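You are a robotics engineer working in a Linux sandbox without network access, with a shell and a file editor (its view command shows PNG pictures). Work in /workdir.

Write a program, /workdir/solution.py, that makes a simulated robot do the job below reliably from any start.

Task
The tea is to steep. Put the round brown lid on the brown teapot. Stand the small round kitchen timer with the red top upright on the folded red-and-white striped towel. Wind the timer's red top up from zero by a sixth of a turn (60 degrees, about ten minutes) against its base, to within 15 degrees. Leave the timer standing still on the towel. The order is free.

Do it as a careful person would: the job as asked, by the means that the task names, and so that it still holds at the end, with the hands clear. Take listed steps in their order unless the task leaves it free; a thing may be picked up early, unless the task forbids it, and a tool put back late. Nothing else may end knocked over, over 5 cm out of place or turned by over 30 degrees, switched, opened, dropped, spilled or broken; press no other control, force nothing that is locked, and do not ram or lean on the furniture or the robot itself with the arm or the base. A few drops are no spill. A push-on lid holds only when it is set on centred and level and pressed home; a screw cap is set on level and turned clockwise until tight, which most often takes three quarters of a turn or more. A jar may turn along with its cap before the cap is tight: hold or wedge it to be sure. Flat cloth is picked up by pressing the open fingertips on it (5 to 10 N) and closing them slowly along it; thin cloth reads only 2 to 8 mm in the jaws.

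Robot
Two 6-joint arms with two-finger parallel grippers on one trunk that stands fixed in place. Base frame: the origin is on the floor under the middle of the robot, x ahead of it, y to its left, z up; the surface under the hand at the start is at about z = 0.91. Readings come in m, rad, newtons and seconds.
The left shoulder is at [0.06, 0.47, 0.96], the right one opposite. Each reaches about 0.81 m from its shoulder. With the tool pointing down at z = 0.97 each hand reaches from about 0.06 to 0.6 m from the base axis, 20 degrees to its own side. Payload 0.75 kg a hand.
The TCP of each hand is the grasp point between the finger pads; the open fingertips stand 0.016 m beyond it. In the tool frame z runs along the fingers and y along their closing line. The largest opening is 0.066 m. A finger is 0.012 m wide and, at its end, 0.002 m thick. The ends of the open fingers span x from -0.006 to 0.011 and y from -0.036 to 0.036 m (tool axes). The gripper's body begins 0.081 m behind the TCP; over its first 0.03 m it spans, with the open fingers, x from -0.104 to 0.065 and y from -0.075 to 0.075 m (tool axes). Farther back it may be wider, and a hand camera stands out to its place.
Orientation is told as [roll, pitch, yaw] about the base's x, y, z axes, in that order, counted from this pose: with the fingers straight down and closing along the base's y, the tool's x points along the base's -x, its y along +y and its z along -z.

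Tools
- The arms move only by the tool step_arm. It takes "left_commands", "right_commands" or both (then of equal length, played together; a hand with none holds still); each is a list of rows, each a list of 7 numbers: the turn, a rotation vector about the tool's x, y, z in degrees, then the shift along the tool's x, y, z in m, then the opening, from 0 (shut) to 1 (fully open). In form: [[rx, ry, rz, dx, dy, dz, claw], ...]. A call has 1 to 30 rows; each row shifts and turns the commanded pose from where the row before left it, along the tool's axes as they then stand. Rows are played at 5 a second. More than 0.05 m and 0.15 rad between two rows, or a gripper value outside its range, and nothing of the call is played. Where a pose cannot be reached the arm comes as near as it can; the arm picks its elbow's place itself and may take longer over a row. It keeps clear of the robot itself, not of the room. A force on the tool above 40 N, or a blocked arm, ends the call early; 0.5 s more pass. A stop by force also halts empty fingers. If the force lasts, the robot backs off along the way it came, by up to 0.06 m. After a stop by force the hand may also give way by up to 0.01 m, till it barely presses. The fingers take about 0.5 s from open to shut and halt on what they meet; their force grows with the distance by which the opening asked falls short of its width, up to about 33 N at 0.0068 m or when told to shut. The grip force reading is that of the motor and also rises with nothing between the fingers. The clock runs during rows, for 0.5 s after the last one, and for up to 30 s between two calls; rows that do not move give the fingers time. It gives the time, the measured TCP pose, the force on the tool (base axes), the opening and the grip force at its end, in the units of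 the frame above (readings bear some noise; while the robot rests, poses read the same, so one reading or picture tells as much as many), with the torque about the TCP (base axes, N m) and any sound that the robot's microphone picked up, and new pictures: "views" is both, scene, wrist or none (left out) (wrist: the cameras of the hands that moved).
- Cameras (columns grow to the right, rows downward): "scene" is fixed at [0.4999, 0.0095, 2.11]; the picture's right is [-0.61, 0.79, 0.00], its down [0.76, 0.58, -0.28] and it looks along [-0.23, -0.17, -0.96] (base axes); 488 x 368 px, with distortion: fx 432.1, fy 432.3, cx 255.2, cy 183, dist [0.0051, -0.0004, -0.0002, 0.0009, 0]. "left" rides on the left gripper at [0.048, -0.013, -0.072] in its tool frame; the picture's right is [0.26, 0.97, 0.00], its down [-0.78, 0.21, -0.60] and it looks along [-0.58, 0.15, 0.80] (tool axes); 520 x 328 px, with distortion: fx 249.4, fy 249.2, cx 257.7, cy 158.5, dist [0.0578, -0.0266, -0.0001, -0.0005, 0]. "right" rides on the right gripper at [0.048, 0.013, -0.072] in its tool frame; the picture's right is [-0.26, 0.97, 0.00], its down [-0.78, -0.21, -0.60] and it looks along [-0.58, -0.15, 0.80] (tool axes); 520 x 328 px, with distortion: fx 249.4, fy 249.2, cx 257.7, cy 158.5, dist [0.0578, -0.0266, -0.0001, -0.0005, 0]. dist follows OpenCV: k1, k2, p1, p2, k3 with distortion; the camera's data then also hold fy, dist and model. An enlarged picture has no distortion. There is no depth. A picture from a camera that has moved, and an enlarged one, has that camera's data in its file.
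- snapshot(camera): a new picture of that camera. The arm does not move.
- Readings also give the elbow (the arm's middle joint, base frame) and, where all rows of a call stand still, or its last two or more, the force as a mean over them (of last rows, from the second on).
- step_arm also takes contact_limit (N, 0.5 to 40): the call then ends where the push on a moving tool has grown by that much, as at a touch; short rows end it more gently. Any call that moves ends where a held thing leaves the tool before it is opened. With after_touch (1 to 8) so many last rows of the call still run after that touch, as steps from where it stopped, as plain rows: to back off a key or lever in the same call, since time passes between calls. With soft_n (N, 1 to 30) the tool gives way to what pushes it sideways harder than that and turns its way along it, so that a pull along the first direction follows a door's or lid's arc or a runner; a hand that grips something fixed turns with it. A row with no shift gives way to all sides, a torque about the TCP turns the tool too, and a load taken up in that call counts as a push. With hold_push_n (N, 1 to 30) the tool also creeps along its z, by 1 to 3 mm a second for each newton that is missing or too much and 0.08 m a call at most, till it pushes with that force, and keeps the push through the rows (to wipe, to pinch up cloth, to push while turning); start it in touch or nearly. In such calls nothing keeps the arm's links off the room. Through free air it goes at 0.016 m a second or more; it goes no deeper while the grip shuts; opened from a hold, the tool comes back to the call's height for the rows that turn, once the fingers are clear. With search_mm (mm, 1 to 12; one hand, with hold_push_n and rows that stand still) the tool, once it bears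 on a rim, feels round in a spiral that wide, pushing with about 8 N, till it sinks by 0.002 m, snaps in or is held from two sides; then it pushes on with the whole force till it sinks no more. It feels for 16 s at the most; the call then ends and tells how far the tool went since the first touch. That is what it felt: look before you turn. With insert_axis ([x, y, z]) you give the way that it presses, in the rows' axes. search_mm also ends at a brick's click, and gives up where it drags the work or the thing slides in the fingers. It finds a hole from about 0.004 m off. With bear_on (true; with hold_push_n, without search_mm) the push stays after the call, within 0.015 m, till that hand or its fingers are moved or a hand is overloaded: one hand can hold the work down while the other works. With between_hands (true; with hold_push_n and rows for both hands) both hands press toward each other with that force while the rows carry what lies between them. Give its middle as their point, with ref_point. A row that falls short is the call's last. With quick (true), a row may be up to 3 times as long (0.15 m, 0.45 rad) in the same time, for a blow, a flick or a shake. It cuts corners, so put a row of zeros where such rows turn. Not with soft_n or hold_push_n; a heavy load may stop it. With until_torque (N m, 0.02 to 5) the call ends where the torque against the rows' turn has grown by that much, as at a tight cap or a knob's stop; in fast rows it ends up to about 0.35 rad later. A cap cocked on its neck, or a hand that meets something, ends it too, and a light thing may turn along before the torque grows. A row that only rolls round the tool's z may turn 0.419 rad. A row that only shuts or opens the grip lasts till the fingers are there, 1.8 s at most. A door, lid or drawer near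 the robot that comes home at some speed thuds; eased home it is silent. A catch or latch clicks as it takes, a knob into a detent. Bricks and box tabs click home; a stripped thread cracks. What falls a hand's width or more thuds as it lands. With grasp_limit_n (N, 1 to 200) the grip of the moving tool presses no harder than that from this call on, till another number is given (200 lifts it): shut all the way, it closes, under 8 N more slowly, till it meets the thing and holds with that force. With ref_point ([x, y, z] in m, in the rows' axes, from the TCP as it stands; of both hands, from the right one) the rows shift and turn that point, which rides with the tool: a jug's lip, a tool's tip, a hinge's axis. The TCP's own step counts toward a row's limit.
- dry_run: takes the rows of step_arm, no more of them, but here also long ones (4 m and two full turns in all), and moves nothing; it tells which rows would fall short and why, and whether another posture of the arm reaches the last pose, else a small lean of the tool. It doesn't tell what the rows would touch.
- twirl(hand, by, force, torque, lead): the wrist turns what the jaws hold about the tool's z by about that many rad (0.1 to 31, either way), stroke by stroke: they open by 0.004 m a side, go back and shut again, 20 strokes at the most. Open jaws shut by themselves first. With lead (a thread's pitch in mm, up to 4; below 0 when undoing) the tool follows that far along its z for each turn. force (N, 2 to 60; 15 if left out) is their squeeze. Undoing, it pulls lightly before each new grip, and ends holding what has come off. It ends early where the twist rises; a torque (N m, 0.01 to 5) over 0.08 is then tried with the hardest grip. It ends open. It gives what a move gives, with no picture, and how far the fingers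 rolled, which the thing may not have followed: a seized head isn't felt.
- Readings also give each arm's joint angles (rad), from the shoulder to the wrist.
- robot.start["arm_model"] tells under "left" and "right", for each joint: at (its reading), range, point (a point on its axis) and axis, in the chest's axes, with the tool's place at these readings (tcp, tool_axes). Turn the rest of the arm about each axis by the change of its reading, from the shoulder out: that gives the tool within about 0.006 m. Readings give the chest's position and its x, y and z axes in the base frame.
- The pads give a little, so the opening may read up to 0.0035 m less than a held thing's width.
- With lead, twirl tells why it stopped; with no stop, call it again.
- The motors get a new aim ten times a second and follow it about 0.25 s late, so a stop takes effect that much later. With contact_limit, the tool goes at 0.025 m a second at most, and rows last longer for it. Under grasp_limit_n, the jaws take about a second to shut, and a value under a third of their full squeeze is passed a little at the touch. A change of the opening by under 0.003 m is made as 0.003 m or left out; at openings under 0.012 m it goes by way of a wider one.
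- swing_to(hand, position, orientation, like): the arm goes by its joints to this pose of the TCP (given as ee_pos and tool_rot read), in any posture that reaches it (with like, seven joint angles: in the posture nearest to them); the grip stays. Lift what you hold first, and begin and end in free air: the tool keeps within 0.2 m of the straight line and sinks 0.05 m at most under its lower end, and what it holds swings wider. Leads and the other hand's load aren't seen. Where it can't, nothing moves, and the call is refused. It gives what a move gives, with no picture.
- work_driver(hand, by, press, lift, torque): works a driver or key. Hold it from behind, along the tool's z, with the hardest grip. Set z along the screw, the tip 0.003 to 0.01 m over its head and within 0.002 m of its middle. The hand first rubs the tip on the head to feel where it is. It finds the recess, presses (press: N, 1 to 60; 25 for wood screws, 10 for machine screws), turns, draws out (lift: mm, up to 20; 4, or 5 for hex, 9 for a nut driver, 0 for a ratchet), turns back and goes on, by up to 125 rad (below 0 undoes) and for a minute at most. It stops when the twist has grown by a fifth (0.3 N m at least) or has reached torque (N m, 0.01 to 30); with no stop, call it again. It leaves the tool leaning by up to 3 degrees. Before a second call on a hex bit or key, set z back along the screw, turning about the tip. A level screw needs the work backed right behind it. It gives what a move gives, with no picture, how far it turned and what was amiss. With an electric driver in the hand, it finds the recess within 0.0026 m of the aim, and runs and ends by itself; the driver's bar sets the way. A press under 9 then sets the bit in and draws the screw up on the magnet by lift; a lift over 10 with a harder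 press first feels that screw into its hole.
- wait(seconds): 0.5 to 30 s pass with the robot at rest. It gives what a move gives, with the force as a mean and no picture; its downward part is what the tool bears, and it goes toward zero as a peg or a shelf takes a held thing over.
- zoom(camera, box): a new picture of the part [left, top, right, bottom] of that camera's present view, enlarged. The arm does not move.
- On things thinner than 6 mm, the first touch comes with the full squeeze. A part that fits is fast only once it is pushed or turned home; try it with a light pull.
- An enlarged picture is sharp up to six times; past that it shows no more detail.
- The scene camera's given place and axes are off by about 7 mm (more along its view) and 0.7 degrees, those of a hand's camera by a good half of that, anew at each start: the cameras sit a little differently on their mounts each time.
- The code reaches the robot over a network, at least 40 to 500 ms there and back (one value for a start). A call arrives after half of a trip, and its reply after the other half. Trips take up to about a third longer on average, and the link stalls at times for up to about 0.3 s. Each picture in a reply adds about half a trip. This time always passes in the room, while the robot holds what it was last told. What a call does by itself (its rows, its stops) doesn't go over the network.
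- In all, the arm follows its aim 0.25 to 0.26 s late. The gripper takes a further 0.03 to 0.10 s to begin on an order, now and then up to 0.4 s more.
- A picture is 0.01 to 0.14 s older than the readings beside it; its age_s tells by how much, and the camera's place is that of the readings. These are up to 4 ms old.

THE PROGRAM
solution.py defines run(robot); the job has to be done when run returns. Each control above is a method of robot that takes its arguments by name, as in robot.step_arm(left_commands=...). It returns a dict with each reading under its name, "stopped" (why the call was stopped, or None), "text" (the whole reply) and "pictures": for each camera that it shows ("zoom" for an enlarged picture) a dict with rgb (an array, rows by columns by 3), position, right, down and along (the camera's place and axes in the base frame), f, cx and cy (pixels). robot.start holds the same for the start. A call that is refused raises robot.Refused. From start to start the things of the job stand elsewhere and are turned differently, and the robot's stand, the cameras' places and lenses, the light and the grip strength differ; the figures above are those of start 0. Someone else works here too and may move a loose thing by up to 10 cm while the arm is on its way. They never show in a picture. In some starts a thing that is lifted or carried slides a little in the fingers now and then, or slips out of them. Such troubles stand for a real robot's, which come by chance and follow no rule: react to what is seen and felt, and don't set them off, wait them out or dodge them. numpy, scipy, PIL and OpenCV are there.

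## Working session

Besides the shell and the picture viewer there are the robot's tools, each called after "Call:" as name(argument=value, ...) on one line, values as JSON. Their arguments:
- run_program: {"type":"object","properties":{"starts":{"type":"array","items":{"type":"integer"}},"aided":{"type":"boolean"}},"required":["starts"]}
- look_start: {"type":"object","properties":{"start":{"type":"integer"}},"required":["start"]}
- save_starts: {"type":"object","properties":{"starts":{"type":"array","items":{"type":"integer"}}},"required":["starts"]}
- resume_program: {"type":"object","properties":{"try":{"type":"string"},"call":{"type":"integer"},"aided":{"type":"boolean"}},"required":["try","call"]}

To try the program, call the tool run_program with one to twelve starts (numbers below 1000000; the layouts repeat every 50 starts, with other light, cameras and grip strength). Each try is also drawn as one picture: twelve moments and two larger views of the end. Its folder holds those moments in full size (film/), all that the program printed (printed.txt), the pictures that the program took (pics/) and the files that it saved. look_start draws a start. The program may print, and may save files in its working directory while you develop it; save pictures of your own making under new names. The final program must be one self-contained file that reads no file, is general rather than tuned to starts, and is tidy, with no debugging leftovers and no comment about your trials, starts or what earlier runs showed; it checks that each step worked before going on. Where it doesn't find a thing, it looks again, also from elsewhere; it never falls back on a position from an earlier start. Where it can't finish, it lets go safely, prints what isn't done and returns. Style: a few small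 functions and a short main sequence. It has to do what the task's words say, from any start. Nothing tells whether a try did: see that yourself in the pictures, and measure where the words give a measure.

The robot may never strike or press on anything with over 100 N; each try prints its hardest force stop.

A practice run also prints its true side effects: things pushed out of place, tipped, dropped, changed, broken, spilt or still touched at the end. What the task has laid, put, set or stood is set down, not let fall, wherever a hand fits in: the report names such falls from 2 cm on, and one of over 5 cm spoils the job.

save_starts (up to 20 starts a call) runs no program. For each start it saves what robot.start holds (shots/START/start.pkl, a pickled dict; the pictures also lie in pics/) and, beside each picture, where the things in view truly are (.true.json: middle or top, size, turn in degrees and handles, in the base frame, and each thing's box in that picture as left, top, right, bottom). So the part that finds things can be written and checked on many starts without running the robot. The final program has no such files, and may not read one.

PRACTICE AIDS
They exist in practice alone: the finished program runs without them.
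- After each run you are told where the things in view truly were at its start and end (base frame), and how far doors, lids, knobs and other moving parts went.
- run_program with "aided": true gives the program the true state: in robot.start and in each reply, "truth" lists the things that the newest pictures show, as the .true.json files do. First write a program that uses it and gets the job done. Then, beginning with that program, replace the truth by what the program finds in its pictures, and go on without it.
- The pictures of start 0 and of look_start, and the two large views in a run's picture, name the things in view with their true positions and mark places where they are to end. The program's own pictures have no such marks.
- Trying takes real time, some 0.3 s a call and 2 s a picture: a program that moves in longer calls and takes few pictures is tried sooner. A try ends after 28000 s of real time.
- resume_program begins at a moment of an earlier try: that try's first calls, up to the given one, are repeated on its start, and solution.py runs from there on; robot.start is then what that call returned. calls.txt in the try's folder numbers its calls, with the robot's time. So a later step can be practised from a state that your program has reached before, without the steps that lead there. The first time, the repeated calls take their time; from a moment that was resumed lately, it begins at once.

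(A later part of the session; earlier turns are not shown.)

```bash
cd /workdir; cat > dev/show.sh <<'E'
#!/bin/bash
# brief log of the runs with this prefix
for d in /workdir/runs/$1*; do echo "== $(basename $d)"; grep -vE "^ *[0-9]+ +[0-9.]+ +(go|sink|grip|hover) |located| sight " $d/out.txt | cut -c1-${2:-170}; done
E
chmod +x dev/show.sh; dev/show.sh 013
```

```text
== 013_start0
 23  30.2 has_moved False 0.0 teapot:[0.62, -0.344, 0.969] yaw90.0 tilt0 
 26  36.8 held lid share 0.425 change [-0.2  0.3 -0.4] [-0.7 -0.5 -0.7] foot [15.8 -0.1 37.6]
 27  36.8 has_moved False 0.0004 teapot:[0.62, -0.344, 0.969] yaw90.0 tilt0 lid-mouth [-1.5  2.4 41. ] tilt 3
 30  40.0 ALIGN believed [ 0.7 -0.9 11.2] lid-mouth [-0.5 -1.9 11. ] tilt 1 lean 0.4247
 36  49.5 covered True 1.0 1.1305 lid-mouth [ 0.5 -2.2  0. ] tilt 0
 57  80.5 scale [None, None] share 0.875 kitchen timer:[0.271, 0.118, 0.927] yaw86.0 tilt0 dial:58.1
 60  85.9 scale [None, None] share 0.775 kitchen timer:[0.271, 0.118, 0.927] yaw86.0 tilt0 dial:57.5
 63  90.5 scale [None, None] share 0.8 kitchen timer:[0.271, 0.118, 0.927] yaw86.0 tilt0 dial:57.1
 67 101.3 scale [np.float64(-4.2), np.float64(55.2)] share 0.6875 kitchen timer:[0.271, 0.118, 0.927] yaw86.0 tilt0 dial:56.0
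 81 122.1 scale [None, None] share 0.9 kitchen timer:[0.272, 0.116, 0.927] yaw83.0 tilt0 dial:57.7
 84 127.6 scale [None, None] share 0.8125 kitchen timer:[0.272, 0.116, 0.927] yaw83.0 tilt0 dial:57.2
 87 132.3 scale [None, None] share 0.8375 kitchen timer:[0.272, 0.116, 0.927] yaw83.0 tilt0 dial:56.7
 91 143.1 scale [np.float64(-7.4), np.float64(54.7)] share 0.675 kitchen timer:[0.272, 0.116, 0.927] yaw83.0 tilt0 dial:55.7
 94 146.0 scale [np.float64(-6.5), np.float64(55.2)] share 0.75 kitchen timer:[0.272, 0.116, 0.927] yaw83.0 tilt0 dial:55.4
108 167.6 scale [None, None] share 0.9125 kitchen timer:[0.274, 0.113, 0.927] yaw81.0 tilt0 dial:57.6
111 173.0 scale [None, None] share 0.8 kitchen timer:[0.274, 0.113, 0.927] yaw81.0 tilt0 dial:57.0
114 177.9 scale [np.float64(-7.8), None] share 0.85 kitchen timer:[0.274, 0.113, 0.927] yaw81.0 tilt0 dial:56.5
118 189.2 scale [np.float64(-9.3), np.float64(55.5)] share 0.7625 kitchen timer:[0.274, 0.113, 0.927] yaw81.0 tilt0 dial:55.4
132 211.2 FAILED its top does not stay at the angle
142 225.9 scale [None, None] share 0.925 kitchen timer:[0.275, 0.112, 0.927] yaw83.0 tilt0 dial:60.8
145 231.3 scale [None, None] share 0.8125 kitchen timer:[0.275, 0.112, 0.927] yaw83.0 tilt0 dial:60.3
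148 236.1 scale [np.float64(-5.9), None] share 0.8375 kitchen timer:[0.275, 0.112, 0.927] yaw83.0 tilt0 dial:59.8
152 247.4 scale [np.float64(-7.3), np.float64(58.8)] share 0.8 kitchen timer:[0.275, 0.112, 0.927] yaw83.0 tilt0 dial:58.7
169 272.3 has_moved False 0.0207 folded tea towel:[0.41, -0.179, 0.918] yaw-141.0 tilt0 
172 278.5 held timer share 0.8375 change [-0.8  0.3 -1.1] [ 0.5  0.9 -0.3] foot [19.3  0.2 48.3]
173 278.5 has_moved False 0.0233 folded tea towel:[0.41, -0.179, 0.918] yaw-141.0 tilt0 
187 296.9 END kitchen timer:[0.433, -0.175, 0.944] yaw49.0 tilt0 dial:53.4 folded tea towel:[0.41, -0.179, 0.918] yaw-141.0 tilt0 lid-mouth [ 0.5 -2.2  0. ] tilt 0
== 013_start10
 21  29.2 has_moved False 0.0 teapot:[0.696, -0.105, 0.969] yaw-89.0 tilt0 
 24  35.4 held lid share 0.5375 change [ 0.3  0.4 -0.1] [-0.7  0.7  1. ] foot [31.8  0.3 27.4]
 25  35.4 has_moved False 0.0004 teapot:[0.696, -0.105, 0.969] yaw-89.0 tilt0 lid-mouth [-2.7  1.5 33. ] tilt 3
 33  44.1 ALIGN believed [ 0.4 -0.7  5.2] lid-mouth [0.2 4.5 5. ] tilt 5 lean 1.0177
 39  53.1 covered True 0.95 1.0863 lid-mouth [1.8 1.3 0. ] tilt 0
 58  80.4 scale [np.float64(94.5), np.float64(61.7)] share 0.875 kitchen timer:[0.35, 0.196, 0.927] yaw-174.0 tilt0 dial:62.4
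 61  84.0 scale [np.float64(95.1), np.float64(61.3)] share 0.9125 kitchen timer:[0.35, 0.196, 0.927] yaw-174.0 tilt0 dial:62.1
 77 105.3 FAILED the timer is not in the fingers
 95 129.3 has_moved False 0.0275 folded tea towel:[0.502, 0.007, 0.918] yaw-9.0 tilt0 
 98 134.3 held timer share 0.65 change [ 0.2  0.2 -0.6] [0.9 0.2 0.6] foot [25.7  0.1 48.3]
 99 134.3 has_moved True 0.0417 folded tea towel:[0.502, 0.007, 0.918] yaw-9.0 tilt0 
 99 134.3 FAILED the place for the timer has moved
103 139.7 held timer share 0.7625 change [ 0.1  0.1 -0.2] [-0.1  0.  -0.3] foot [25.7  0.1 48. ]
124 168.4 has_moved False 0.0283 folded tea towel:[0.502, 0.007, 0.918] yaw-9.0 tilt0 
127 173.5 held timer share 0.625 change [ 0.3  0.  -0.4] [-0.2 -0.2  0.8] foot [26.2  0.1 47.4]
128 173.5 has_moved True 0.0411 folded tea towel:[0.502, 0.007, 0.918] yaw-9.0 tilt0 
128 173.5 FAILED the place for the timer has moved
132 179.0 held timer share 0.8125 change [-0.2  0.1 -1. ] [-0.3 -0.3  0.2] foot [25.9 -0.1 47.5]
153 207.4 has_moved False 0.0283 folded tea towel:[0.502, 0.007, 0.918] yaw-9.0 tilt0 
156 212.4 held timer share 0.6 change [ 0.3  0.3 -0.7] [1.4 0.5 0.4] foot [26.3  0.  48. ]
157 212.4 has_moved True 0.0428 folded tea towel:[0.502, 0.007, 0.918] yaw-9.0 tilt0 
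157 212.4 FAILED the place for the timer has moved
160 217.0 held timer share 0.725 change [-0.2  0.1  0.3] [-0.3 -0.2  0. ] foot [26.  -0.2 48. ]
182 246.4 has_moved False 0.0284 folded tea towel:[0.502, 0.007, 0.918] yaw-9.0 tilt0 
185 251.4 held timer share 0.6125 change [0.4 0.  0.3] [ 0.2  0.1 -0.3] foot [26.3  0.2 48.6]
186 251.4 has_moved True 0.0417 folded tea towel:[0.502, 0.007, 0.918] yaw-9.0 tilt0 
186 251.4 FAILED the place for the timer has moved
190 257.1 held timer share 0.75 change [-0.2  0.2  0.3] [-0.2 -0.3  0.1] foot [26.1 -0.1 48.8]
198 268.1 END kitchen timer:[0.447, 0.186, 0.927] yaw178.0 tilt0 dial:39.9 folded tea towel:[0.502, 0.007, 0.918] yaw-9.0 tilt0 lid-mouth [1.8 1.3 0. ] tilt 0
== 013_start16
 22  27.5 has_moved False 0.0 teapot:[0.67, -0.144, 0.969] yaw90.0 tilt0 
 25  33.5 held lid share 0.325 change [-1.7  0.4  0. ] [ 1.  -0.8 -1.5] foot [30.8  1.3 28.3]
 26  33.5 has_moved False 0.0 teapot:[0.67, -0.144, 0.969] yaw90.0 tilt0 lid-mouth [-1.9 -3.5 39. ] tilt 4
 30  36.9 ALIGN believed [-0.  -1.  10.6] lid-mouth [-0.5 -3.1 11. ] tilt 3 lean 0.8975
 36  45.7 covered True 1.0 1.1379 lid-mouth [-0.1 -2.2  0. ] tilt 0
 55  70.1 scale [None, None] share 0.8625 kitchen timer:[0.331, 0.17, 0.927] yaw-51.0 tilt0 dial:58.5
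 58  75.1 scale [np.float64(-140.5), np.float64(57.3)] share 0.6375 kitchen timer:[0.331, 0.17, 0.927] yaw-51.0 tilt0 dial:58.0
 72  93.0 scale [None, None] share 0.85 kitchen timer:[0.332, 0.168, 0.927] yaw-54.0 tilt0 dial:58.2
 75  97.9 scale [np.float64(-143.5), np.float64(57.0)] share 0.6625 kitchen timer:[0.332, 0.168, 0.927] yaw-54.0 tilt0 dial:57.7
 89 116.1 scale [None, None] share 0.8875 kitchen timer:[0.332, 0.167, 0.927] yaw-55.0 tilt0 dial:59.5
 92 121.1 scale [np.float64(-144.5), np.float64(58.5)] share 0.6625 kitchen timer:[0.332, 0.167, 0.927] yaw-55.0 tilt0 dial:59.0
108 140.2 has_moved False 0.0185 folded tea towel:[0.483, 0.0, 0.918] yaw13.0 tilt0 
111 145.0 held timer share 0.675 change [0.5 1.1 0.6] [ 3.8 -0.4  6.4] foot [24.9 -0.6 55.8]
112 145.0 has_moved True 0.056 folded tea towel:[0.483, 0.0, 0.918] yaw13.0 tilt0 
112 145.0 FAILED the place for the timer has moved
115 149.2 held timer share 0.625 change [-0.3 -0.5 -0.8] [-0.8  0.2 -0.2] foot [24.1 -0.4 55.6]
137 176.6 has_moved False 0.0195 folded tea towel:[0.483, 0.0, 0.918] yaw13.0 tilt0 
140 181.4 held timer share 0.7125 change [ 0.3  0.2 -0.6] [ 0.9 -0.1  0.3] foot [21.8 -0.2 50. ]
141 181.4 has_moved True 0.053 folded tea towel:[0.483, 0.0, 0.918] yaw13.0 tilt0 
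141 181.4 FAILED the place for the timer has moved
145 186.6 held timer share 0.65 change [ 0.  -0.1  0.5] [-0.2  0.  -0.4] foot [21.5 -0.2 49.6]
169 215.5 has_moved False 0.0187 folded tea towel:[0.483, 0.0, 0.918] yaw13.0 tilt0 
172 220.4 held timer share 0.7125 change [0.4 0.3 0.1] [ 0.8 -0.4  1. ] foot [22.6 -0.1 49.9]
173 220.4 has_moved True 0.0552 folded tea towel:[0.483, 0.0, 0.918] yaw13.0 tilt0 
173 220.4 FAILED the place for the timer has moved
177 225.6 held timer share 0.675 change [ 0.4  0.3 -0.4] [0.4 0.  0.5] foot [23.  -0.1 50.5]
198 252.1 has_moved False 0.0198 folded tea towel:[0.483, 0.0, 0.918] yaw13.0 tilt0 
201 256.9 held timer share 0.7125 change [ 1.4  1.7 -0.8] [ 4.2 -0.1  5.3] foot [25.9 -0.4 54.6]
202 256.9 has_moved True 0.056 folded tea towel:[0.483, 0.0, 0.918] yaw13.0 tilt0 
202 256.9 FAILED the place for the timer has moved
205 261.2 held timer share 0.625 change [-0.2 -0.5 -0.6] [-0.8  0.2 -0.3] foot [25.1 -0.2 54.4]
229 290.3 has_moved False 0.0185 folded tea towel:[0.483, 0.0, 0.918] yaw13.0 tilt0 
232 295.1 held timer share 0.7 change [0.1 0.4 0.2] [1.  0.1 0.3] foot [23.2 -0.4 50.5]
233 295.1 has_moved True 0.0538 folded tea towel:[0.483, 0.0, 0.918] yaw13.0 tilt0 
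233 295.1 FAILED the place for the timer has moved
237 300.3 held timer share 0.675 change [ 0.1 -0.3  1.8] [-0.3  0.3 -0.4] foot [22.9 -0.1 50.1]
246 312.2 END kitchen timer:[0.343, 0.156, 0.927] yaw-64.0 tilt0 dial:43.0 folded tea towel:[0.483, 0.0, 0.918] yaw13.0 tilt0 lid-mouth [-0.1 -2.2  0. ] tilt 0
== 013_start21
 20  26.4 has_moved False 0.0002 teapot:[0.62, -0.244, 0.969] yaw90.0 tilt0 
 23  32.8 held lid share 0.3875 change [-0.   0.1 -0.4] [-1.3  0.3 -0.6] foot [15.4 -0.  37.8]
 24  32.8 has_moved False 0.0 teapot:[0.62, -0.244, 0.969] yaw90.0 tilt0 lid-mouth [ 0.  0. 39.] tilt 4
 28  35.7 ALIGN believed [-0.1 -0.8  5.5] lid-mouth [-0.8 -1.9  3. ] tilt 0 lean 0.4407
 34  43.8 covered True 0.9667 1.0303 lid-mouth [1.3 0.6 0. ] tilt 0
 54  68.3 scale [np.float64(138.6), np.float64(52.3)] share 0.875 kitchen timer:[0.365, 0.244, 0.927] yaw-132.0 tilt0 dial:52.4
 68  83.8 scale [np.float64(137.9), np.float64(59.8)] share 0.825 kitchen timer:[0.366, 0.244, 0.927] yaw-132.0 tilt0 dial:60.0
 84 101.9 has_moved False 0.0286 folded tea towel:[0.402, -0.068, 0.918] yaw155.0 tilt0 
 87 107.3 held timer share 0.7 change [0.4 0.5 0.3] [ 1.   1.  -0.8] foot [24.1  0.  47.6]
 88 107.3 has_moved True 0.0551 folded tea towel:[0.402, -0.068, 0.918] yaw155.0 tilt0 
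 88 107.3 FAILED the place for the timer has moved
 92 113.0 held timer share 0.8125 change [-0.2 -0.  -1. ] [-0.4 -0.2  0.2] foot [23.7 -0.2 47.7]
113 137.8 has_moved False 0.0284 folded tea towel:[0.402, -0.068, 0.918] yaw155.0 tilt0 
116 143.0 held timer share 0.75 change [0.5 0.4 0.6] [ 0.9 -0.1 -0.1] foot [25.   0.1 49.2]
117 143.0 has_moved True 0.0563 folded tea towel:[0.402, -0.068, 0.918] yaw155.0 tilt0 
117 143.0 FAILED the place for the timer has moved
121 149.0 held timer share 0.7875 change [-0.1 -0.   0.6] [-0.4 -0.1  0.1] foot [24.6  0.  49.3]
143 175.0 has_moved False 0.0273 folded tea towel:[0.402, -0.068, 0.918] yaw155.0 tilt0 
146 180.3 held timer share 0.7625 change [-0.1  0.6  1.5] [ 0.3  0.8 -0.1] foot [22.5 -0.6 47.2]
147 180.3 has_moved True 0.0499 folded tea towel:[0.402, -0.068, 0.918] yaw155.0 tilt0 
147 180.3 FAILED the place for the timer has moved
151 185.9 held timer share 0.85 change [ 0.3 -0.  -0.8] [-0.1  0.3 -0.2] foot [22.4 -0.3 47. ]
172 210.7 has_moved False 0.0281 folded tea towel:[0.402, -0.068, 0.918] yaw155.0 tilt0 
175 216.0 held timer share 0.725 change [0.4 0.5 1.5] [-0.1  0.1 -0.4] foot [24.1 -0.1 48.9]
176 216.0 has_moved True 0.0543 folded tea towel:[0.402, -0.068, 0.918] yaw155.0 tilt0 
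176 216.0 FAILED the place for the timer has moved
180 221.8 held timer share 0.7875 change [-0.1 -0.  -0.3] [-0.4 -0.1  0.2] foot [23.7 -0.2 49.1]
201 247.0 has_moved False 0.0288 folded tea towel:[0.402, -0.068, 0.918] yaw155.0 tilt0 
204 252.4 held timer share 0.75 change [-0.2  0.4 -1.4] [-1.4  0.8  0. ] foot [23.4 -0.8 48.6]
205 252.4 has_moved True 0.0519 folded tea towel:[0.402, -0.068, 0.918] yaw155.0 tilt0 
205 252.4 FAILED the place for the timer has moved
209 258.3 held timer share 0.7875 change [0.4 0.1 0.3] [ 0.1  0.3 -0.4] foot [23.5 -0.5 48.3]
217 268.0 END kitchen timer:[0.382, 0.237, 0.927] yaw-145.0 tilt0 dial:37.1 folded tea towel:[0.402, -0.068, 0.918] yaw155.0 tilt0 lid-mouth [1.3 0.6 0. ] tilt 0
== 013_start22
 20  28.7 has_moved False 0.0 teapot:[0.667, -0.056, 0.969] yaw-92.0 tilt0 
 23  35.2 held lid share 0.55 change [-1.9  1.   1.2] [0.4 0.6 1.1] foot [33.3 -0.6 24.4]
 24  35.2 has_moved False 0.0 teapot:[0.667, -0.056, 0.969] yaw-92.0 tilt0 lid-mouth [-3.7  1.3 35. ] tilt 4
 32  42.9 ALIGN believed [-0.1  0.1  6.5] lid-mouth [-2.1  3.8  7. ] tilt 6 lean 1.0842
 38  51.1 covered True 1.0 1.1107 lid-mouth [2.1 1.  0. ] tilt 0
 57  76.5 scale [np.float64(133.9), np.float64(57.2)] share 0.825 kitchen timer:[0.453, 0.17, 0.927] yaw-135.0 tilt0 dial:57.8
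 71  92.2 scale [np.float64(134.7), np.float64(61.3)] share 0.85 kitchen timer:[0.455, 0.169, 0.927] yaw-135.0 tilt0 dial:61.3
 87 112.1 has_moved False 0.0106 folded tea towel:[0.462, 0.006, 0.918] yaw95.0 tilt0 
 90 116.7 held timer share 0.7625 change [ 0.3  0.1 -0.8] [0.2 1.5 0.7] foot [21.3  0.  50.6]
 91 116.7 has_moved False 0.0195 folded tea towel:[0.462, 0.006, 0.918] yaw95.0 tilt0 
104 132.6 END kitchen timer:[0.467, 0.006, 0.944] yaw-148.0 tilt0 dial:56.9 folded tea towel:[0.462, 0.006, 0.918] yaw95.0 tilt0 lid-mouth [2.1 1.  0. ] tilt 0
== 013_start7
 14  21.9 FAILED the lid is not where it was
 34  51.6 has_moved False 0.0 teapot:[0.67, -0.294, 0.969] yaw90.0 tilt0 
 37  58.4 held lid share 0.4375 change [ 0.1 -1.4 -0.9] [-0.7 -1.1  0.1] foot [22.4 -0.1 35.3]
 38  58.4 has_moved False 0.0218 teapot:[0.67, -0.294, 0.969] yaw90.0 tilt0 lid-mouth [-3.2 -0.1 39. ] tilt 4
 42  62.8 ALIGN believed [-0.9  0.2  8.3] lid-mouth [-3.2 -0.1  8. ] tilt 0 lean 0.6071
 48  71.7 covered True 0.9667 1.0708 lid-mouth [0.3 1.  0. ] tilt 0
 68 102.5 scale [None, None] share 0.875 kitchen timer:[0.408, 0.094, 0.927] yaw-12.0 tilt0 dial:60.0
 71 108.0 scale [np.float64(-100.9), np.float64(59.5)] share 0.8375 kitchen timer:[0.408, 0.094, 0.927] yaw-12.0 tilt0 dial:59.5
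 88 133.8 has_moved False 0.0095 folded tea towel:[0.468, -0.093, 0.918] yaw-81.0 tilt0 
 89 136.9 STOPPED step_arm stopped in row 4 (right hand): the held thing left the tool; the commanded pose is now the measured one
 89 136.9 FAILED stopped in row 4 (right hand): the held thing left the tool; the commanded pose is now the measured one
 91 140.4 STOPPED step_arm stopped in row 5 (right hand): the force on the tool passed its limit at 40 N (the readings are from after the stop); the commanded pose is now
 91 140.4 FAILED stopped in row 5 (right hand): the force on the tool passed its limit at 40 N (the readings are from after the stop); the commanded pose is now the measu
107 164.8 has_moved False 0.0127 folded tea towel:[0.468, -0.093, 0.918] yaw-81.0 tilt0 
109 168.2 STOPPED step_arm stopped in row 2 (right hand): the force on the tool passed its limit at 40 N (the readings are from after the stop); the commanded pose is now
109 168.2 FAILED stopped in row 2 (right hand): the force on the tool passed its limit at 40 N (the readings are from after the stop); the commanded pose is now the measu
112 171.8 held timer share 0.85 change [-0.8  0.5 -0.1] [-0.6  1.9 -0. ] foot [25.9  0.3 44.6]
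121 184.5 STOPPED step_arm stopped in row 3 (right hand): the force on the tool passed its limit at 40 N (the readings are from after the stop); the commanded pose is now
121 184.5 FAILED stopped in row 3 (right hand): the force on the tool passed its limit at 40 N (the readings are from after the stop); the commanded pose is now the measu
122 186.5 STOPPED step_arm stopped in row 3 (right hand): the force on the tool passed its limit at 40 N (the readings are from after the stop); the commanded pose is now
122 186.5 FAILED stopped in row 3 (right hand): the force on the tool passed its limit at 40 N (the readings are from after the stop); the commanded pose is now the measu
123 188.2 STOPPED step_arm stopped in row 2 (right hand): the force on the tool passed its limit at 40 N (the readings are from after the stop); the commanded pose is now
123 188.2 FAILED stopped in row 2 (right hand): the force on the tool passed its limit at 40 N (the readings are from after the stop); the commanded pose is now the measu
123 188.2 END kitchen timer:[0.405, 0.099, 0.927] yaw-14.0 tilt0 dial:50.2 folded tea towel:[0.468, -0.093, 0.918] yaw-81.0 tilt0 lid-mouth [0.3 1.  0. ] tilt 0
```

```bash
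cd /workdir; awk '$1>=78 && $1<=123' runs/013_start7/out.txt | cut -c1-215; echo; awk '$1>=8 && $1<=36' runs/013_start10/out.txt | cut -c1-215; awk '$1>=69 && $1<=79' runs/013_start10/out.txt | cut -c1-215
```

```text
 78 121.4 sight r timer [1.] raw [0.4114 0.0926 0.9097] -> [0.4121 0.094  0.9098] [0.8 1. ] offs [ 0.   0.2 -0.4  0.7 -1.9  1.9] kitchen timer:[0.408, 0.094, 0.927] yaw-12.0 tilt0 dial:58.1
 79 123.5   go r [0.411 0.092 1.053 0.680 0.000 0.000] miss [-1.5 -3.1 -6.3] [0.0 1.2 0.4] lag [2 -5 -15 -0 -7 -3] q [1.01 0.73 0.63 -0.01 1.16 -0.03] F [-19 -28 -11] gap 0.066
 80 125.0   go r [0.389 0.057 1.001 0.530 0.000 0.000] miss [-0.0 -1.8 -10.5] [-0.0 0.9 -0.0] lag [-0 -48 -2 1 -2 2] q [1.01 0.62 0.97 -0.01 1.08 -0.04] F [17 28 5] gap 0.066
 81 126.0 sight r timer [1.] raw [0.4127 0.0924 0.9094] -> [0.4135 0.0936 0.9094] [0.8 1.2] offs [ 0.   0.2 -0.3  0.7 -2.   1.9] kitchen timer:[0.408, 0.094, 0.927] yaw-12.0 tilt0 dial:57.7
 82 127.6   go r [0.413 0.092 1.004 0.590 0.000 0.000] miss [-2.6 -1.8 -7.4] [0.0 1.1 0.1] lag [-1 3 -35 1 6 4] q [1.01 0.79 0.66 -0.01 1.16 -0.04] F [-19 -28 -9] gap 0.066
 83 128.8   sink r [0.413 0.092 0.972 0.530 0.000 0.000] miss [-0.7 -0.5 -14.1] [-0.1 -0.7 0.1] lag [5 -15 -1 -5 -7 3] q [1.01 0.83 0.66 -0.01 1.15 -0.03] F [-16 -25 -5] gap 0.066
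 84 129.9   sink r [0.413 0.093 0.972 0.530 0.000 0.000] miss [-0.3 0.2 -1.8] [0.2 -0.9 0.0] lag [4 -14 -3 -0 -7 1] q [1.01 0.83 0.67 -0.02 1.14 -0.03] F [0 -1 3] gap 0.066
 85 131.1   sink r [0.413 0.094 0.966 0.530 0.000 0.000] miss [0.6 0.8 2.3] [0.1 -0.8 0.1] lag [-2 -6 -13 3 5 -7] q [1.01 0.83 0.68 -0.01 1.13 -0.03] F [-14 -21 -5] gap 0.066
 86 132.2   sink r [0.412 0.093 0.964 0.530 0.000 0.000] miss [0.1 1.1 0.3] [0.0 -0.5 -0.4] lag [-4 -6 -12 4 6 -2] q [1.01 0.83 0.67 -0.01 1.13 -0.04] F [-12 -17 -3] gap 0.066
 87 133.8   grip r [0.412 0.093 0.964 0.530 0.000 0.000] miss [-1.2 -0.1 -2.0] [-0.1 0.1 -0.4] lag [-3 -8 -12 1 -1 0] q [1.01 0.84 0.67 -0.01 1.14 -0.04] F [-6 -7 1] gap 0.0609
 88 133.8 has_moved False 0.0095 folded tea towel:[0.468, -0.093, 0.918] yaw-81.0 tilt0 
 89 136.9 STOPPED step_arm stopped in row 4 (right hand): the held thing left the tool; the commanded pose is now the measured one
 89 136.9 FAILED stopped in row 4 (right hand): the held thing left the tool; the commanded pose is now the measured one
 91 140.4 STOPPED step_arm stopped in row 5 (right hand): the force on the tool passed its limit at 40 N (the readings are from after the stop); the commanded pose is now the measured one
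 91 140.4 FAILED stopped in row 5 (right hand): the force on the tool passed its limit at 40 N (the readings are from after the stop); the commanded pose is now the measured one
 92 141.8   go r [0.406 0.081 1.130 0.815 0.000 0.000] miss [2.1 -1.0 -3.7] [-0.1 -0.0 0.0] lag [-1 -41 1 -2 3 1] q [1.01 0.61 0.64 -0.01 1.11 -0.04] F [19 30 13] gap 0.066
 94 144.7 located timer [0.3981 0.083  0.91  ]
 94 144.7 located towel [ 0.462 -0.101  0.927]
 95 149.8   go r [0.339 -0.013 1.108 0.270 0.000 0.000] miss [-1.3 1.0 -5.2] [-0.1 0.5 0.1] lag [3 13 -51 1 23 0] q [1.02 0.52 0.69 -0.01 1.71 -0.03] F [-14 -26 -17] gap 0.066
 96 150.8 sight r timer [1.] raw [0.4089 0.0954 0.9102] -> [0.4098 0.0968 0.9102] [0.7 1.1] offs [ 0.   0.2 -0.3  0.7 -2.1  1.9] kitchen timer:[0.404, 0.097, 0.927] yaw-12.0 tilt0 dial:55.4
 97 152.7   go r [0.362 0.035 1.046 0.500 0.300 0.000] miss [-0.1 0.9 -8.5] [0.0 0.9 -0.0] lag [4 -7 -5 -2 -3 5] q [1.03 0.49 1.01 -0.01 1.19 0.26] F [1 2 6] gap 0.066
 98 153.7 sight r timer [1.] raw [0.4095 0.0959 0.9102] -> [0.4103 0.0971 0.9102] [0.6 1. ] offs [ 0.   0.2 -0.3  0.7 -2.2  1.9] kitchen timer:[0.404, 0.097, 0.927] yaw-12.0 tilt0 dial:55.1
 99 155.5   go r [0.409 0.095 1.053 0.690 0.000 0.000] miss [-1.1 -2.7 -8.8] [-0.0 0.8 0.2] lag [1 6 -46 -2 8 0] q [1.01 0.72 0.67 -0.01 1.12 -0.04] F [-17 -26 -9] gap 0.066
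100 156.9   go r [0.387 0.060 1.001 0.540 0.000 0.000] miss [0.6 -2.8 -13.3] [0.0 0.9 0.1] lag [1 -52 -6 0 4 1] q [1.01 0.62 0.98 -0.01 1.06 -0.04] F [16 28 5] gap 0.066
101 158.0 sight r timer [1.] raw [0.4096 0.0965 0.9093] -> [0.4101 0.0976 0.9093] [0.5 1. ] offs [ 0.   0.2 -0.2  0.7 -2.3  1.9] kitchen timer:[0.404, 0.097, 0.927] yaw-12.0 tilt0 dial:54.7
102 159.6   go r [0.409 0.096 1.004 0.595 0.000 0.000] miss [-1.2 -0.7 -8.5] [-0.1 0.9 0.2] lag [6 -3 -29 0 8 3] q [1.02 0.80 0.64 -0.01 1.16 -0.03] F [-18 -31 -9] gap 0.066
103 160.8   sink r [0.408 0.097 0.981 0.540 0.000 0.000] miss [-0.3 1.1 -4.9] [-0.1 -1.3 -0.0] lag [5 -5 -5 -5 0 -1] q [1.02 0.82 0.65 -0.01 1.15 -0.04] F [5 6 8] gap 0.066
104 161.9   sink r [0.411 0.096 0.974 0.540 0.000 0.000] miss [0.2 -1.7 -0.1] [0.1 -0.7 -0.4] lag [-2 -7 -3 -1 -1 1] q [1.02 0.83 0.65 -0.01 1.15 -0.04] F [-1 -1 5] gap 0.066
105 163.1   sink r [0.408 0.098 0.964 0.540 0.000 0.000] miss [0.3 1.7 -0.2] [0.1 -0.1 0.0] lag [2 -7 -3 1 1 3] q [1.02 0.84 0.66 -0.01 1.14 -0.03] F [-5 -9 0] gap 0.066
106 164.8   grip r [0.408 0.098 0.964 0.540 0.000 0.000] miss [0.5 0.0 -2.4] [0.1 0.1 0.0] lag [2 -12 -1 1 2 3] q [1.02 0.85 0.66 -0.01 1.14 -0.03] F [13 18 12] gap 0.0609
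107 164.8 has_moved False 0.0127 folded tea towel:[0.468, -0.093, 0.918] yaw-81.0 tilt0 
108 167.0   go r [0.406 0.095 1.024 0.619 0.000 0.000] miss [0.5 -3.0 -20.7] [-0.1 1.9 0.4] lag [2 -61 -23 -4 7 5] q [1.01 0.79 0.64 -0.01 1.17 -0.04] F [1 3 -11] gap 0.0609
109 168.2 STOPPED step_arm stopped in row 2 (right hand): the force on the tool passed its limit at 40 N (the readings are from after the stop); the commanded pose is now the measured one
109 168.2 FAILED stopped in row 2 (right hand): the force on the tool passed its limit at 40 N (the readings are from after the stop); the commanded pose is now the measured one
110 169.3   go r [0.411 0.084 1.011 0.564 0.000 0.000] miss [2.3 1.3 4.7] [-0.1 -0.5 -0.1] lag [3 -9 18 -5 -7 5] q [1.01 0.79 0.60 -0.01 1.22 -0.04] F [-20 -31 -13] gap 0.0609
111 170.8   go r [0.407 0.095 1.011 0.599 0.000 0.000] miss [0.5 -0.8 7.4] [-0.0 -0.5 -0.1] lag [6 -37 29 -5 -21 7] q [1.02 0.79 0.61 -0.01 1.19 -0.04] F [13 20 4] gap 0.0609
112 171.8 held timer share 0.85 change [-0.8  0.5 -0.1] [-0.6  1.9 -0. ] foot [25.9  0.3 44.6]
112 171.8   hover r [0.407 0.095 1.011 0.599 0.000 0.000] miss [1.6 1.1 57.5] [-0.0 -0.6 -0.1] lag [6 -36 28 -5 -19 7] q [1.02 0.78 0.61 -0.01 1.18 -0.04] F [14 23 6] gap 0.0609
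113 173.9   sink r [0.411 0.095 0.985 0.594 0.000 0.000] miss [1.5 -1.9 -1.8] [-0.3 0.5 -0.2] lag [0 -3 32 -2 -16 2] q [1.01 0.79 0.70 -0.01 1.11 -0.04] F [1 1 3] gap 0.0609
114 174.9   sink r [0.407 0.092 0.980 0.594 0.000 0.000] miss [-4.4 0.7 -7.0] [0.0 2.1 -0.1] lag [5 -4 27 -6 -10 12] q [1.02 0.79 0.70 -0.01 1.13 -0.04] F [-12 -20 -6] gap 0.0609
115 176.2   sink r [0.408 0.095 0.980 0.594 0.000 0.000] miss [-0.2 1.1 -6.8] [-0.1 1.1 -0.1] lag [-2 -6 25 0 -17 2] q [1.02 0.79 0.71 -0.01 1.11 -0.04] F [7 14 6] gap 0.0609
116 177.2   sink r [0.411 0.094 0.972 0.576 0.000 0.000] miss [-0.2 -1.6 -2.8] [-0.1 0.2 -0.0] lag [1 -6 16 -6 -9 11] q [1.01 0.79 0.73 -0.01 1.08 -0.04] F [9 15 5] gap 0.0609
117 178.3   sink r [0.409 0.095 0.972 0.576 0.000 0.000] miss [-0.2 -0.0 -2.8] [0.2 0.2 0.2] lag [4 -6 16 -4 -11 7] q [1.02 0.79 0.73 -0.02 1.08 -0.03] F [-9 -17 -5] gap 0.0609
118 179.7   sink r [0.409 0.097 0.963 0.556 0.000 0.000] miss [2.1 1.1 9.0] [-0.1 -1.1 -0.0] lag [-0 9 10 -2 1 4] q [1.02 0.80 0.75 -0.01 1.05 -0.04] F [4 8 7] gap 0.0609
120 183.2   go r [0.398 0.079 1.027 0.556 0.000 0.000] miss [0.8 0.7 6.7] [-0.1 -0.3 0.1] lag [3 -43 20 1 -15 1] q [1.02 0.73 0.64 -0.01 1.25 -0.03] F [0 -2 -10] gap 0.066
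121 184.5 STOPPED step_arm stopped in row 3 (right hand): the force on the tool passed its limit at 40 N (the readings are from after the stop); the commanded pose is now the measured one
121 184.5 FAILED stopped in row 3 (right hand): the force on the tool passed its limit at 40 N (the readings are from after the stop); the commanded pose is now the measured one
122 186.5 STOPPED step_arm stopped in row 3 (right hand): the force on the tool passed its limit at 40 N (the readings are from after the stop); the commanded pose is now the measured one
122 186.5 FAILED stopped in row 3 (right hand): the force on the tool passed its limit at 40 N (the readings are from after the stop); the commanded pose is now the measured one
123 188.2 STOPPED step_arm stopped in row 2 (right hand): the force on the tool passed its limit at 40 N (the readings are from after the stop); the commanded pose is now the measured one
123 188.2 FAILED stopped in row 2 (right hand): the force on the tool passed its limit at 40 N (the readings are from after the stop); the commanded pose is now the measured one
123 188.2 END kitchen timer:[0.405, 0.099, 0.927] yaw-14.0 tilt0 dial:50.2 folded tea towel:[0.468, -0.093, 0.918] yaw-81.0 tilt0 lid-mouth [0.3 1.  0. ] tilt 0

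  8  13.6   go r [0.625 -0.159 1.091 0.690 0.000 0.000] miss [0.5 0.4 -8.0] [-0.0 0.7 0.4] lag [-5 -2 -30 3 12 -10] q [0.50 0.67 0.64 0.05 1.13 -0.01] F [-27 -15 -14] gap 0.0659
  9  14.5 sight r teapot [0.99] raw [ 0.6908 -0.1235  0.9091] -> [ 0.6933 -0.1214  0.9098] [0.6 0.6] offs [-0.  -0.2  0.4 -2.7  1.5  1.4] teapot:[0.696, -0.105, 0.969] yaw-89.0 tilt0
 10  15.6   go r [0.646 -0.147 1.091 0.800 0.000 0.000] miss [0.7 -0.4 -6.8] [0.1 1.1 0.0] lag [-4 -15 21 -1 -25 -4] q [0.50 0.71 0.61 0.04 1.02 -0.02] F [6 4 9] gap 0.0659
 11  16.5 sight r teapot [0.94] raw [ 0.6925 -0.1225  0.9102] -> [ 0.6942 -0.1208  0.9101] [0.4 0.4] offs [-0.  -0.1  0.3 -2.7  1.3  1.5] teapot:[0.696, -0.105, 0.969] yaw-89.0 tilt0
 12  18.6   go r [0.511 -0.226 1.098 0.400 0.000 0.405] miss [0.5 -0.6 -3.6] [-0.1 0.5 0.3] lag [-4 -41 3 -0 5 -7] q [0.43 0.31 1.08 0.23 1.37 -0.50] F [21 11 8] gap 0.0659
 13  20.5   go r [0.472 -0.271 0.965 1.000 0.000 0.405] miss [-1.1 1.4 -3.3] [0.1 0.7 -0.1] lag [-11 1 -0 10 6 -9] q [0.24 0.05 2.18 1.60 0.47 -1.95] F [3 0 6] gap 0.0659
 14  21.5 sight r lid [0.9] raw [ 0.5132 -0.2264  0.9112] -> [ 0.5117 -0.2276  0.9101] [-0.5 -0.6] offs [-0.  -0.3  0.6 -2.9  1.2  1.8] teapot lid:[0.515, -0.217, 0.93] yaw-9.0 tilt0
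 15  23.2   go r [0.509 -0.231 0.991 1.000 0.000 0.405] miss [-0.4 1.4 -3.2] [-0.1 0.6 0.1] lag [-0 -2 -15 10 9 -11] q [0.31 0.15 1.94 1.36 0.48 -1.65] F [-15 -4 -1] gap 0.0659
 16  24.3   sink r [0.509 -0.230 0.970 1.000 0.000 0.405] miss [0.1 0.3 -3.1] [0.1 0.9 -0.0] lag [-7 -7 0 -8 2 12] q [0.31 0.18 1.97 1.44 0.46 -1.75] F [3 1 6] gap 0.0659
 17  25.4   sink r [0.510 -0.231 0.964 1.000 0.000 0.405] miss [0.6 -0.6 2.4] [-0.2 0.5 0.2] lag [-6 -4 4 -0 8 -1] q [0.30 0.20 1.97 1.50 0.47 -1.81] F [2 3 6] gap 0.0659
 18  26.3   sink r [0.508 -0.231 0.960 1.000 0.000 0.405] miss [-1.0 -0.1 -1.1] [-0.1 0.6 -0.0] lag [0 -3 2 10 2 -7] q [0.30 0.20 1.98 1.52 0.47 -1.84] F [4 -1 5] gap 0.0659
 19  27.5   sink r [0.509 -0.231 0.952 1.000 0.000 0.405] miss [0.0 0.1 0.9] [-0.1 0.2 -0.1] lag [0 -2 0 -0 2 5] q [0.30 0.22 1.99 1.58 0.47 -1.91] F [3 1 5] gap 0.0659
 20  29.2   grip r [0.509 -0.231 0.952 1.000 0.000 0.405] miss [-0.5 0.1 -0.6] [-0.1 0.1 -0.0] lag [0 -2 -4 -12 2 17] q [0.30 0.22 2.00 1.59 0.47 -1.92] F [3 2 6] gap 0.0187
 21  29.2 has_moved False 0.0 teapot:[0.696, -0.105, 0.969] yaw-89.0 tilt0 
 22  32.3   go r [0.509 -0.231 1.106 0.998 0.000 0.405] miss [-1.2 2.5 -4.3] [-0.1 0.3 -0.3] lag [-3 -33 -29 -4 16 10] q [0.31 0.02 1.71 0.88 0.66 -1.08] F [-1 -0 -11] gap 0.0187
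 23  34.5   go r [0.687 -0.124 1.105 1.073 0.000 0.000] miss [-1.6 1.0 -12.9] [-0.4 1.2 -0.2] lag [5 11 -62 -16 23 17] q [0.50 0.74 0.66 0.06 0.67 -0.05] F [-28 -15 -11] gap 0.0187
 24  35.4 held lid share 0.5375 change [ 0.3  0.4 -0.1] [-0.7  0.7  1. ] foot [31.8  0.3 27.4]
 24  35.4   hover r [0.687 -0.124 1.105 1.073 0.000 0.000] miss [0.3 1.0 33.2] [-0.3 1.1 -0.4] lag [5 1 -41 -11 14 17] q [0.50 0.75 0.64 0.06 0.67 -0.05] F [-31 -17 -12] gap 0.0187
 25  35.4 has_moved False 0.0004 teapot:[0.696, -0.105, 0.969] yaw-89.0 tilt0 lid-mouth [-2.7  1.5 33. ] tilt 3
 26  37.2   sink r [0.689 -0.127 1.063 1.036 0.000 0.000] miss [-2.3 -2.5 -22.8] [0.2 2.6 0.2] lag [-3 -5 -16 -5 13 4] q [0.50 0.78 0.66 0.04 0.69 -0.02] F [15 8 7] gap 0.0187
 27  38.5   sink r [0.684 -0.115 1.076 1.036 0.000 0.000] miss [1.6 3.6 -8.8] [13.1 -1.3 -1.8] lag [3 -8 -16 -18 -4 11] q [0.60 0.78 0.66 -0.42 0.68 0.35] F [-27 -21 -11] gap 0.0187
 28  39.7   sink r [0.685 -0.120 1.076 1.036 0.000 0.000] miss [-0.1 -3.0 -8.1] [15.2 -1.2 -2.5] lag [5 -13 -9 -17 -3 15] q [0.61 0.79 0.65 -0.49 0.71 0.39] F [-28 -21 -9] gap 0.0187
 29  40.8   sink r [0.684 -0.116 1.080 1.036 0.000 0.000] miss [0.7 0.7 -4.7] [16.0 -1.9 -2.0] lag [3 -15 -2 -14 -13 12] q [0.62 0.79 0.64 -0.52 0.71 0.42] F [-28 -22 -10] gap 0.0187
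 30  42.0   sink r [0.687 -0.118 1.068 1.018 0.000 0.000] miss [2.3 1.5 -5.7] [8.8 -0.6 -1.0] lag [-5 -17 -4 7 -3 -10] q [0.57 0.79 0.65 -0.26 0.68 0.22] F [7 6 7] gap 0.0187
 31  43.2   sink r [0.687 -0.121 1.068 1.018 0.000 0.000] miss [0.3 -2.1 -4.8] [10.2 -0.3 -1.4] lag [4 -17 0 -8 -11 6] q [0.57 0.79 0.64 -0.31 0.70 0.25] F [6 2 4] gap 0.0187
 32  44.1   sink r [0.687 -0.120 1.065 1.018 0.000 0.000] miss [0.4 -0.7 -7.8] [9.0 0.2 -1.0] lag [-2 -17 -4 -0 -5 -6] q [0.56 0.79 0.65 -0.26 0.69 0.22] F [-6 -1 0] gap 0.0187
 33  44.1 ALIGN believed [ 0.4 -0.7  5.2] lid-mouth [0.2 4.5 5. ] tilt 5 lean 1.0177
 34  45.6   sink r [0.691 -0.123 1.061 0.998 0.000 0.000] miss [2.5 -1.1 7.9] [1.3 -0.6 -0.3] lag [-3 -15 6 9 4 -7] q [0.51 0.79 0.66 0.00 0.66 0.00] F [21 14 15] gap 0.0187
 36  50.0   go r [0.662 -0.139 1.112 0.998 0.000 0.000] miss [2.1 3.2 -12.6] [-0.4 1.1 0.4] lag [1 -51 1 -3 5 -2] q [0.51 0.64 0.77 0.06 0.73 -0.03] F [29 16 8] gap 0.0655
 69  95.6   go l [0.343 0.191 1.054 0.400 0.000 -0.000] miss [-2.2 -2.4 -3.0] [0.4 0.3 0.2] lag [1 5 -26 -3 9 7] q [0.78 -0.12 1.78 -0.02 1.08 0.00] F [-7 8 -7] gap 0.0659
 70  96.9   go l [0.312 0.221 1.002 0.520 0.000 -0.000] miss [-0.6 -2.5 2.7] [0.3 -0.2 -0.1] lag [-2 -28 6 1 -11 -2] q [0.79 -0.30 2.15 -0.03 0.76 0.01] F [7 -9 3] gap 0.0659
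 71  97.8 sight l timer [0.99] raw [0.3423 0.1918 0.911 ] -> [0.3424 0.1918 0.9108] [ 0.1 -0.1] offs [ 0.  -0.5  1.   1.7 -0.1 -0.2] kitchen timer:[0.35, 0.196, 0.927] yaw-174.0 tilt0 dial:60.7
 72  99.1   go l [0.342 0.192 1.005 0.520 0.000 -0.000] miss [-1.2 1.0 -2.0] [-0.2 0.5 -0.0] lag [-3 0 -17 8 2 -6] q [0.78 -0.15 2.01 -0.04 0.76 0.01] F [-8 8 -4] gap 0.0659
 73 100.5   sink l [0.340 0.191 0.986 0.520 0.000 -0.000] miss [-0.4 -2.8 -1.1] [0.0 0.2 -0.1] lag [-2 -0 1 6 -3 -5] q [0.78 -0.14 2.06 -0.03 0.70 0.00] F [2 -1 7] gap 0.0659
 74 101.4   sink l [0.341 0.193 0.986 0.520 0.000 -0.000] miss [-1.0 -0.6 -1.8] [0.2 0.3 -0.0] lag [-5 -0 -1 5 -6 -10] q [0.78 -0.14 2.06 -0.02 0.70 -0.00] F [-0 -1 6] gap 0.0659
 75 102.5   sink l [0.342 0.193 0.976 0.520 0.000 -0.000] miss [-0.1 1.1 0.5] [-0.0 0.1 -0.1] lag [-3 0 -0 -0 -8 -2] q [0.78 -0.12 2.08 -0.03 0.66 0.01] F [2 -1 6] gap 0.0659
 76 103.6   sink l [0.342 0.193 0.964 0.520 0.000 -0.000] miss [-0.2 0.6 -1.0] [-0.1 0.2 -0.2] lag [-1 -1 -2 1 -6 -4] q [0.78 -0.11 2.10 -0.03 0.62 0.01] F [2 -1 6] gap 0.0659
 77 105.3 FAILED the timer is not in the fingers
 79 109.0   go l [0.328 0.207 1.029 0.520 0.000 -0.000] miss [-1.7 -2.8 1.6] [0.5 -0.2 0.5] lag [0 -27 -18 -6 4 8] q [0.78 -0.25 2.02 -0.02 0.84 -0.01] F [-0 -1 -9] gap 0.0657
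```

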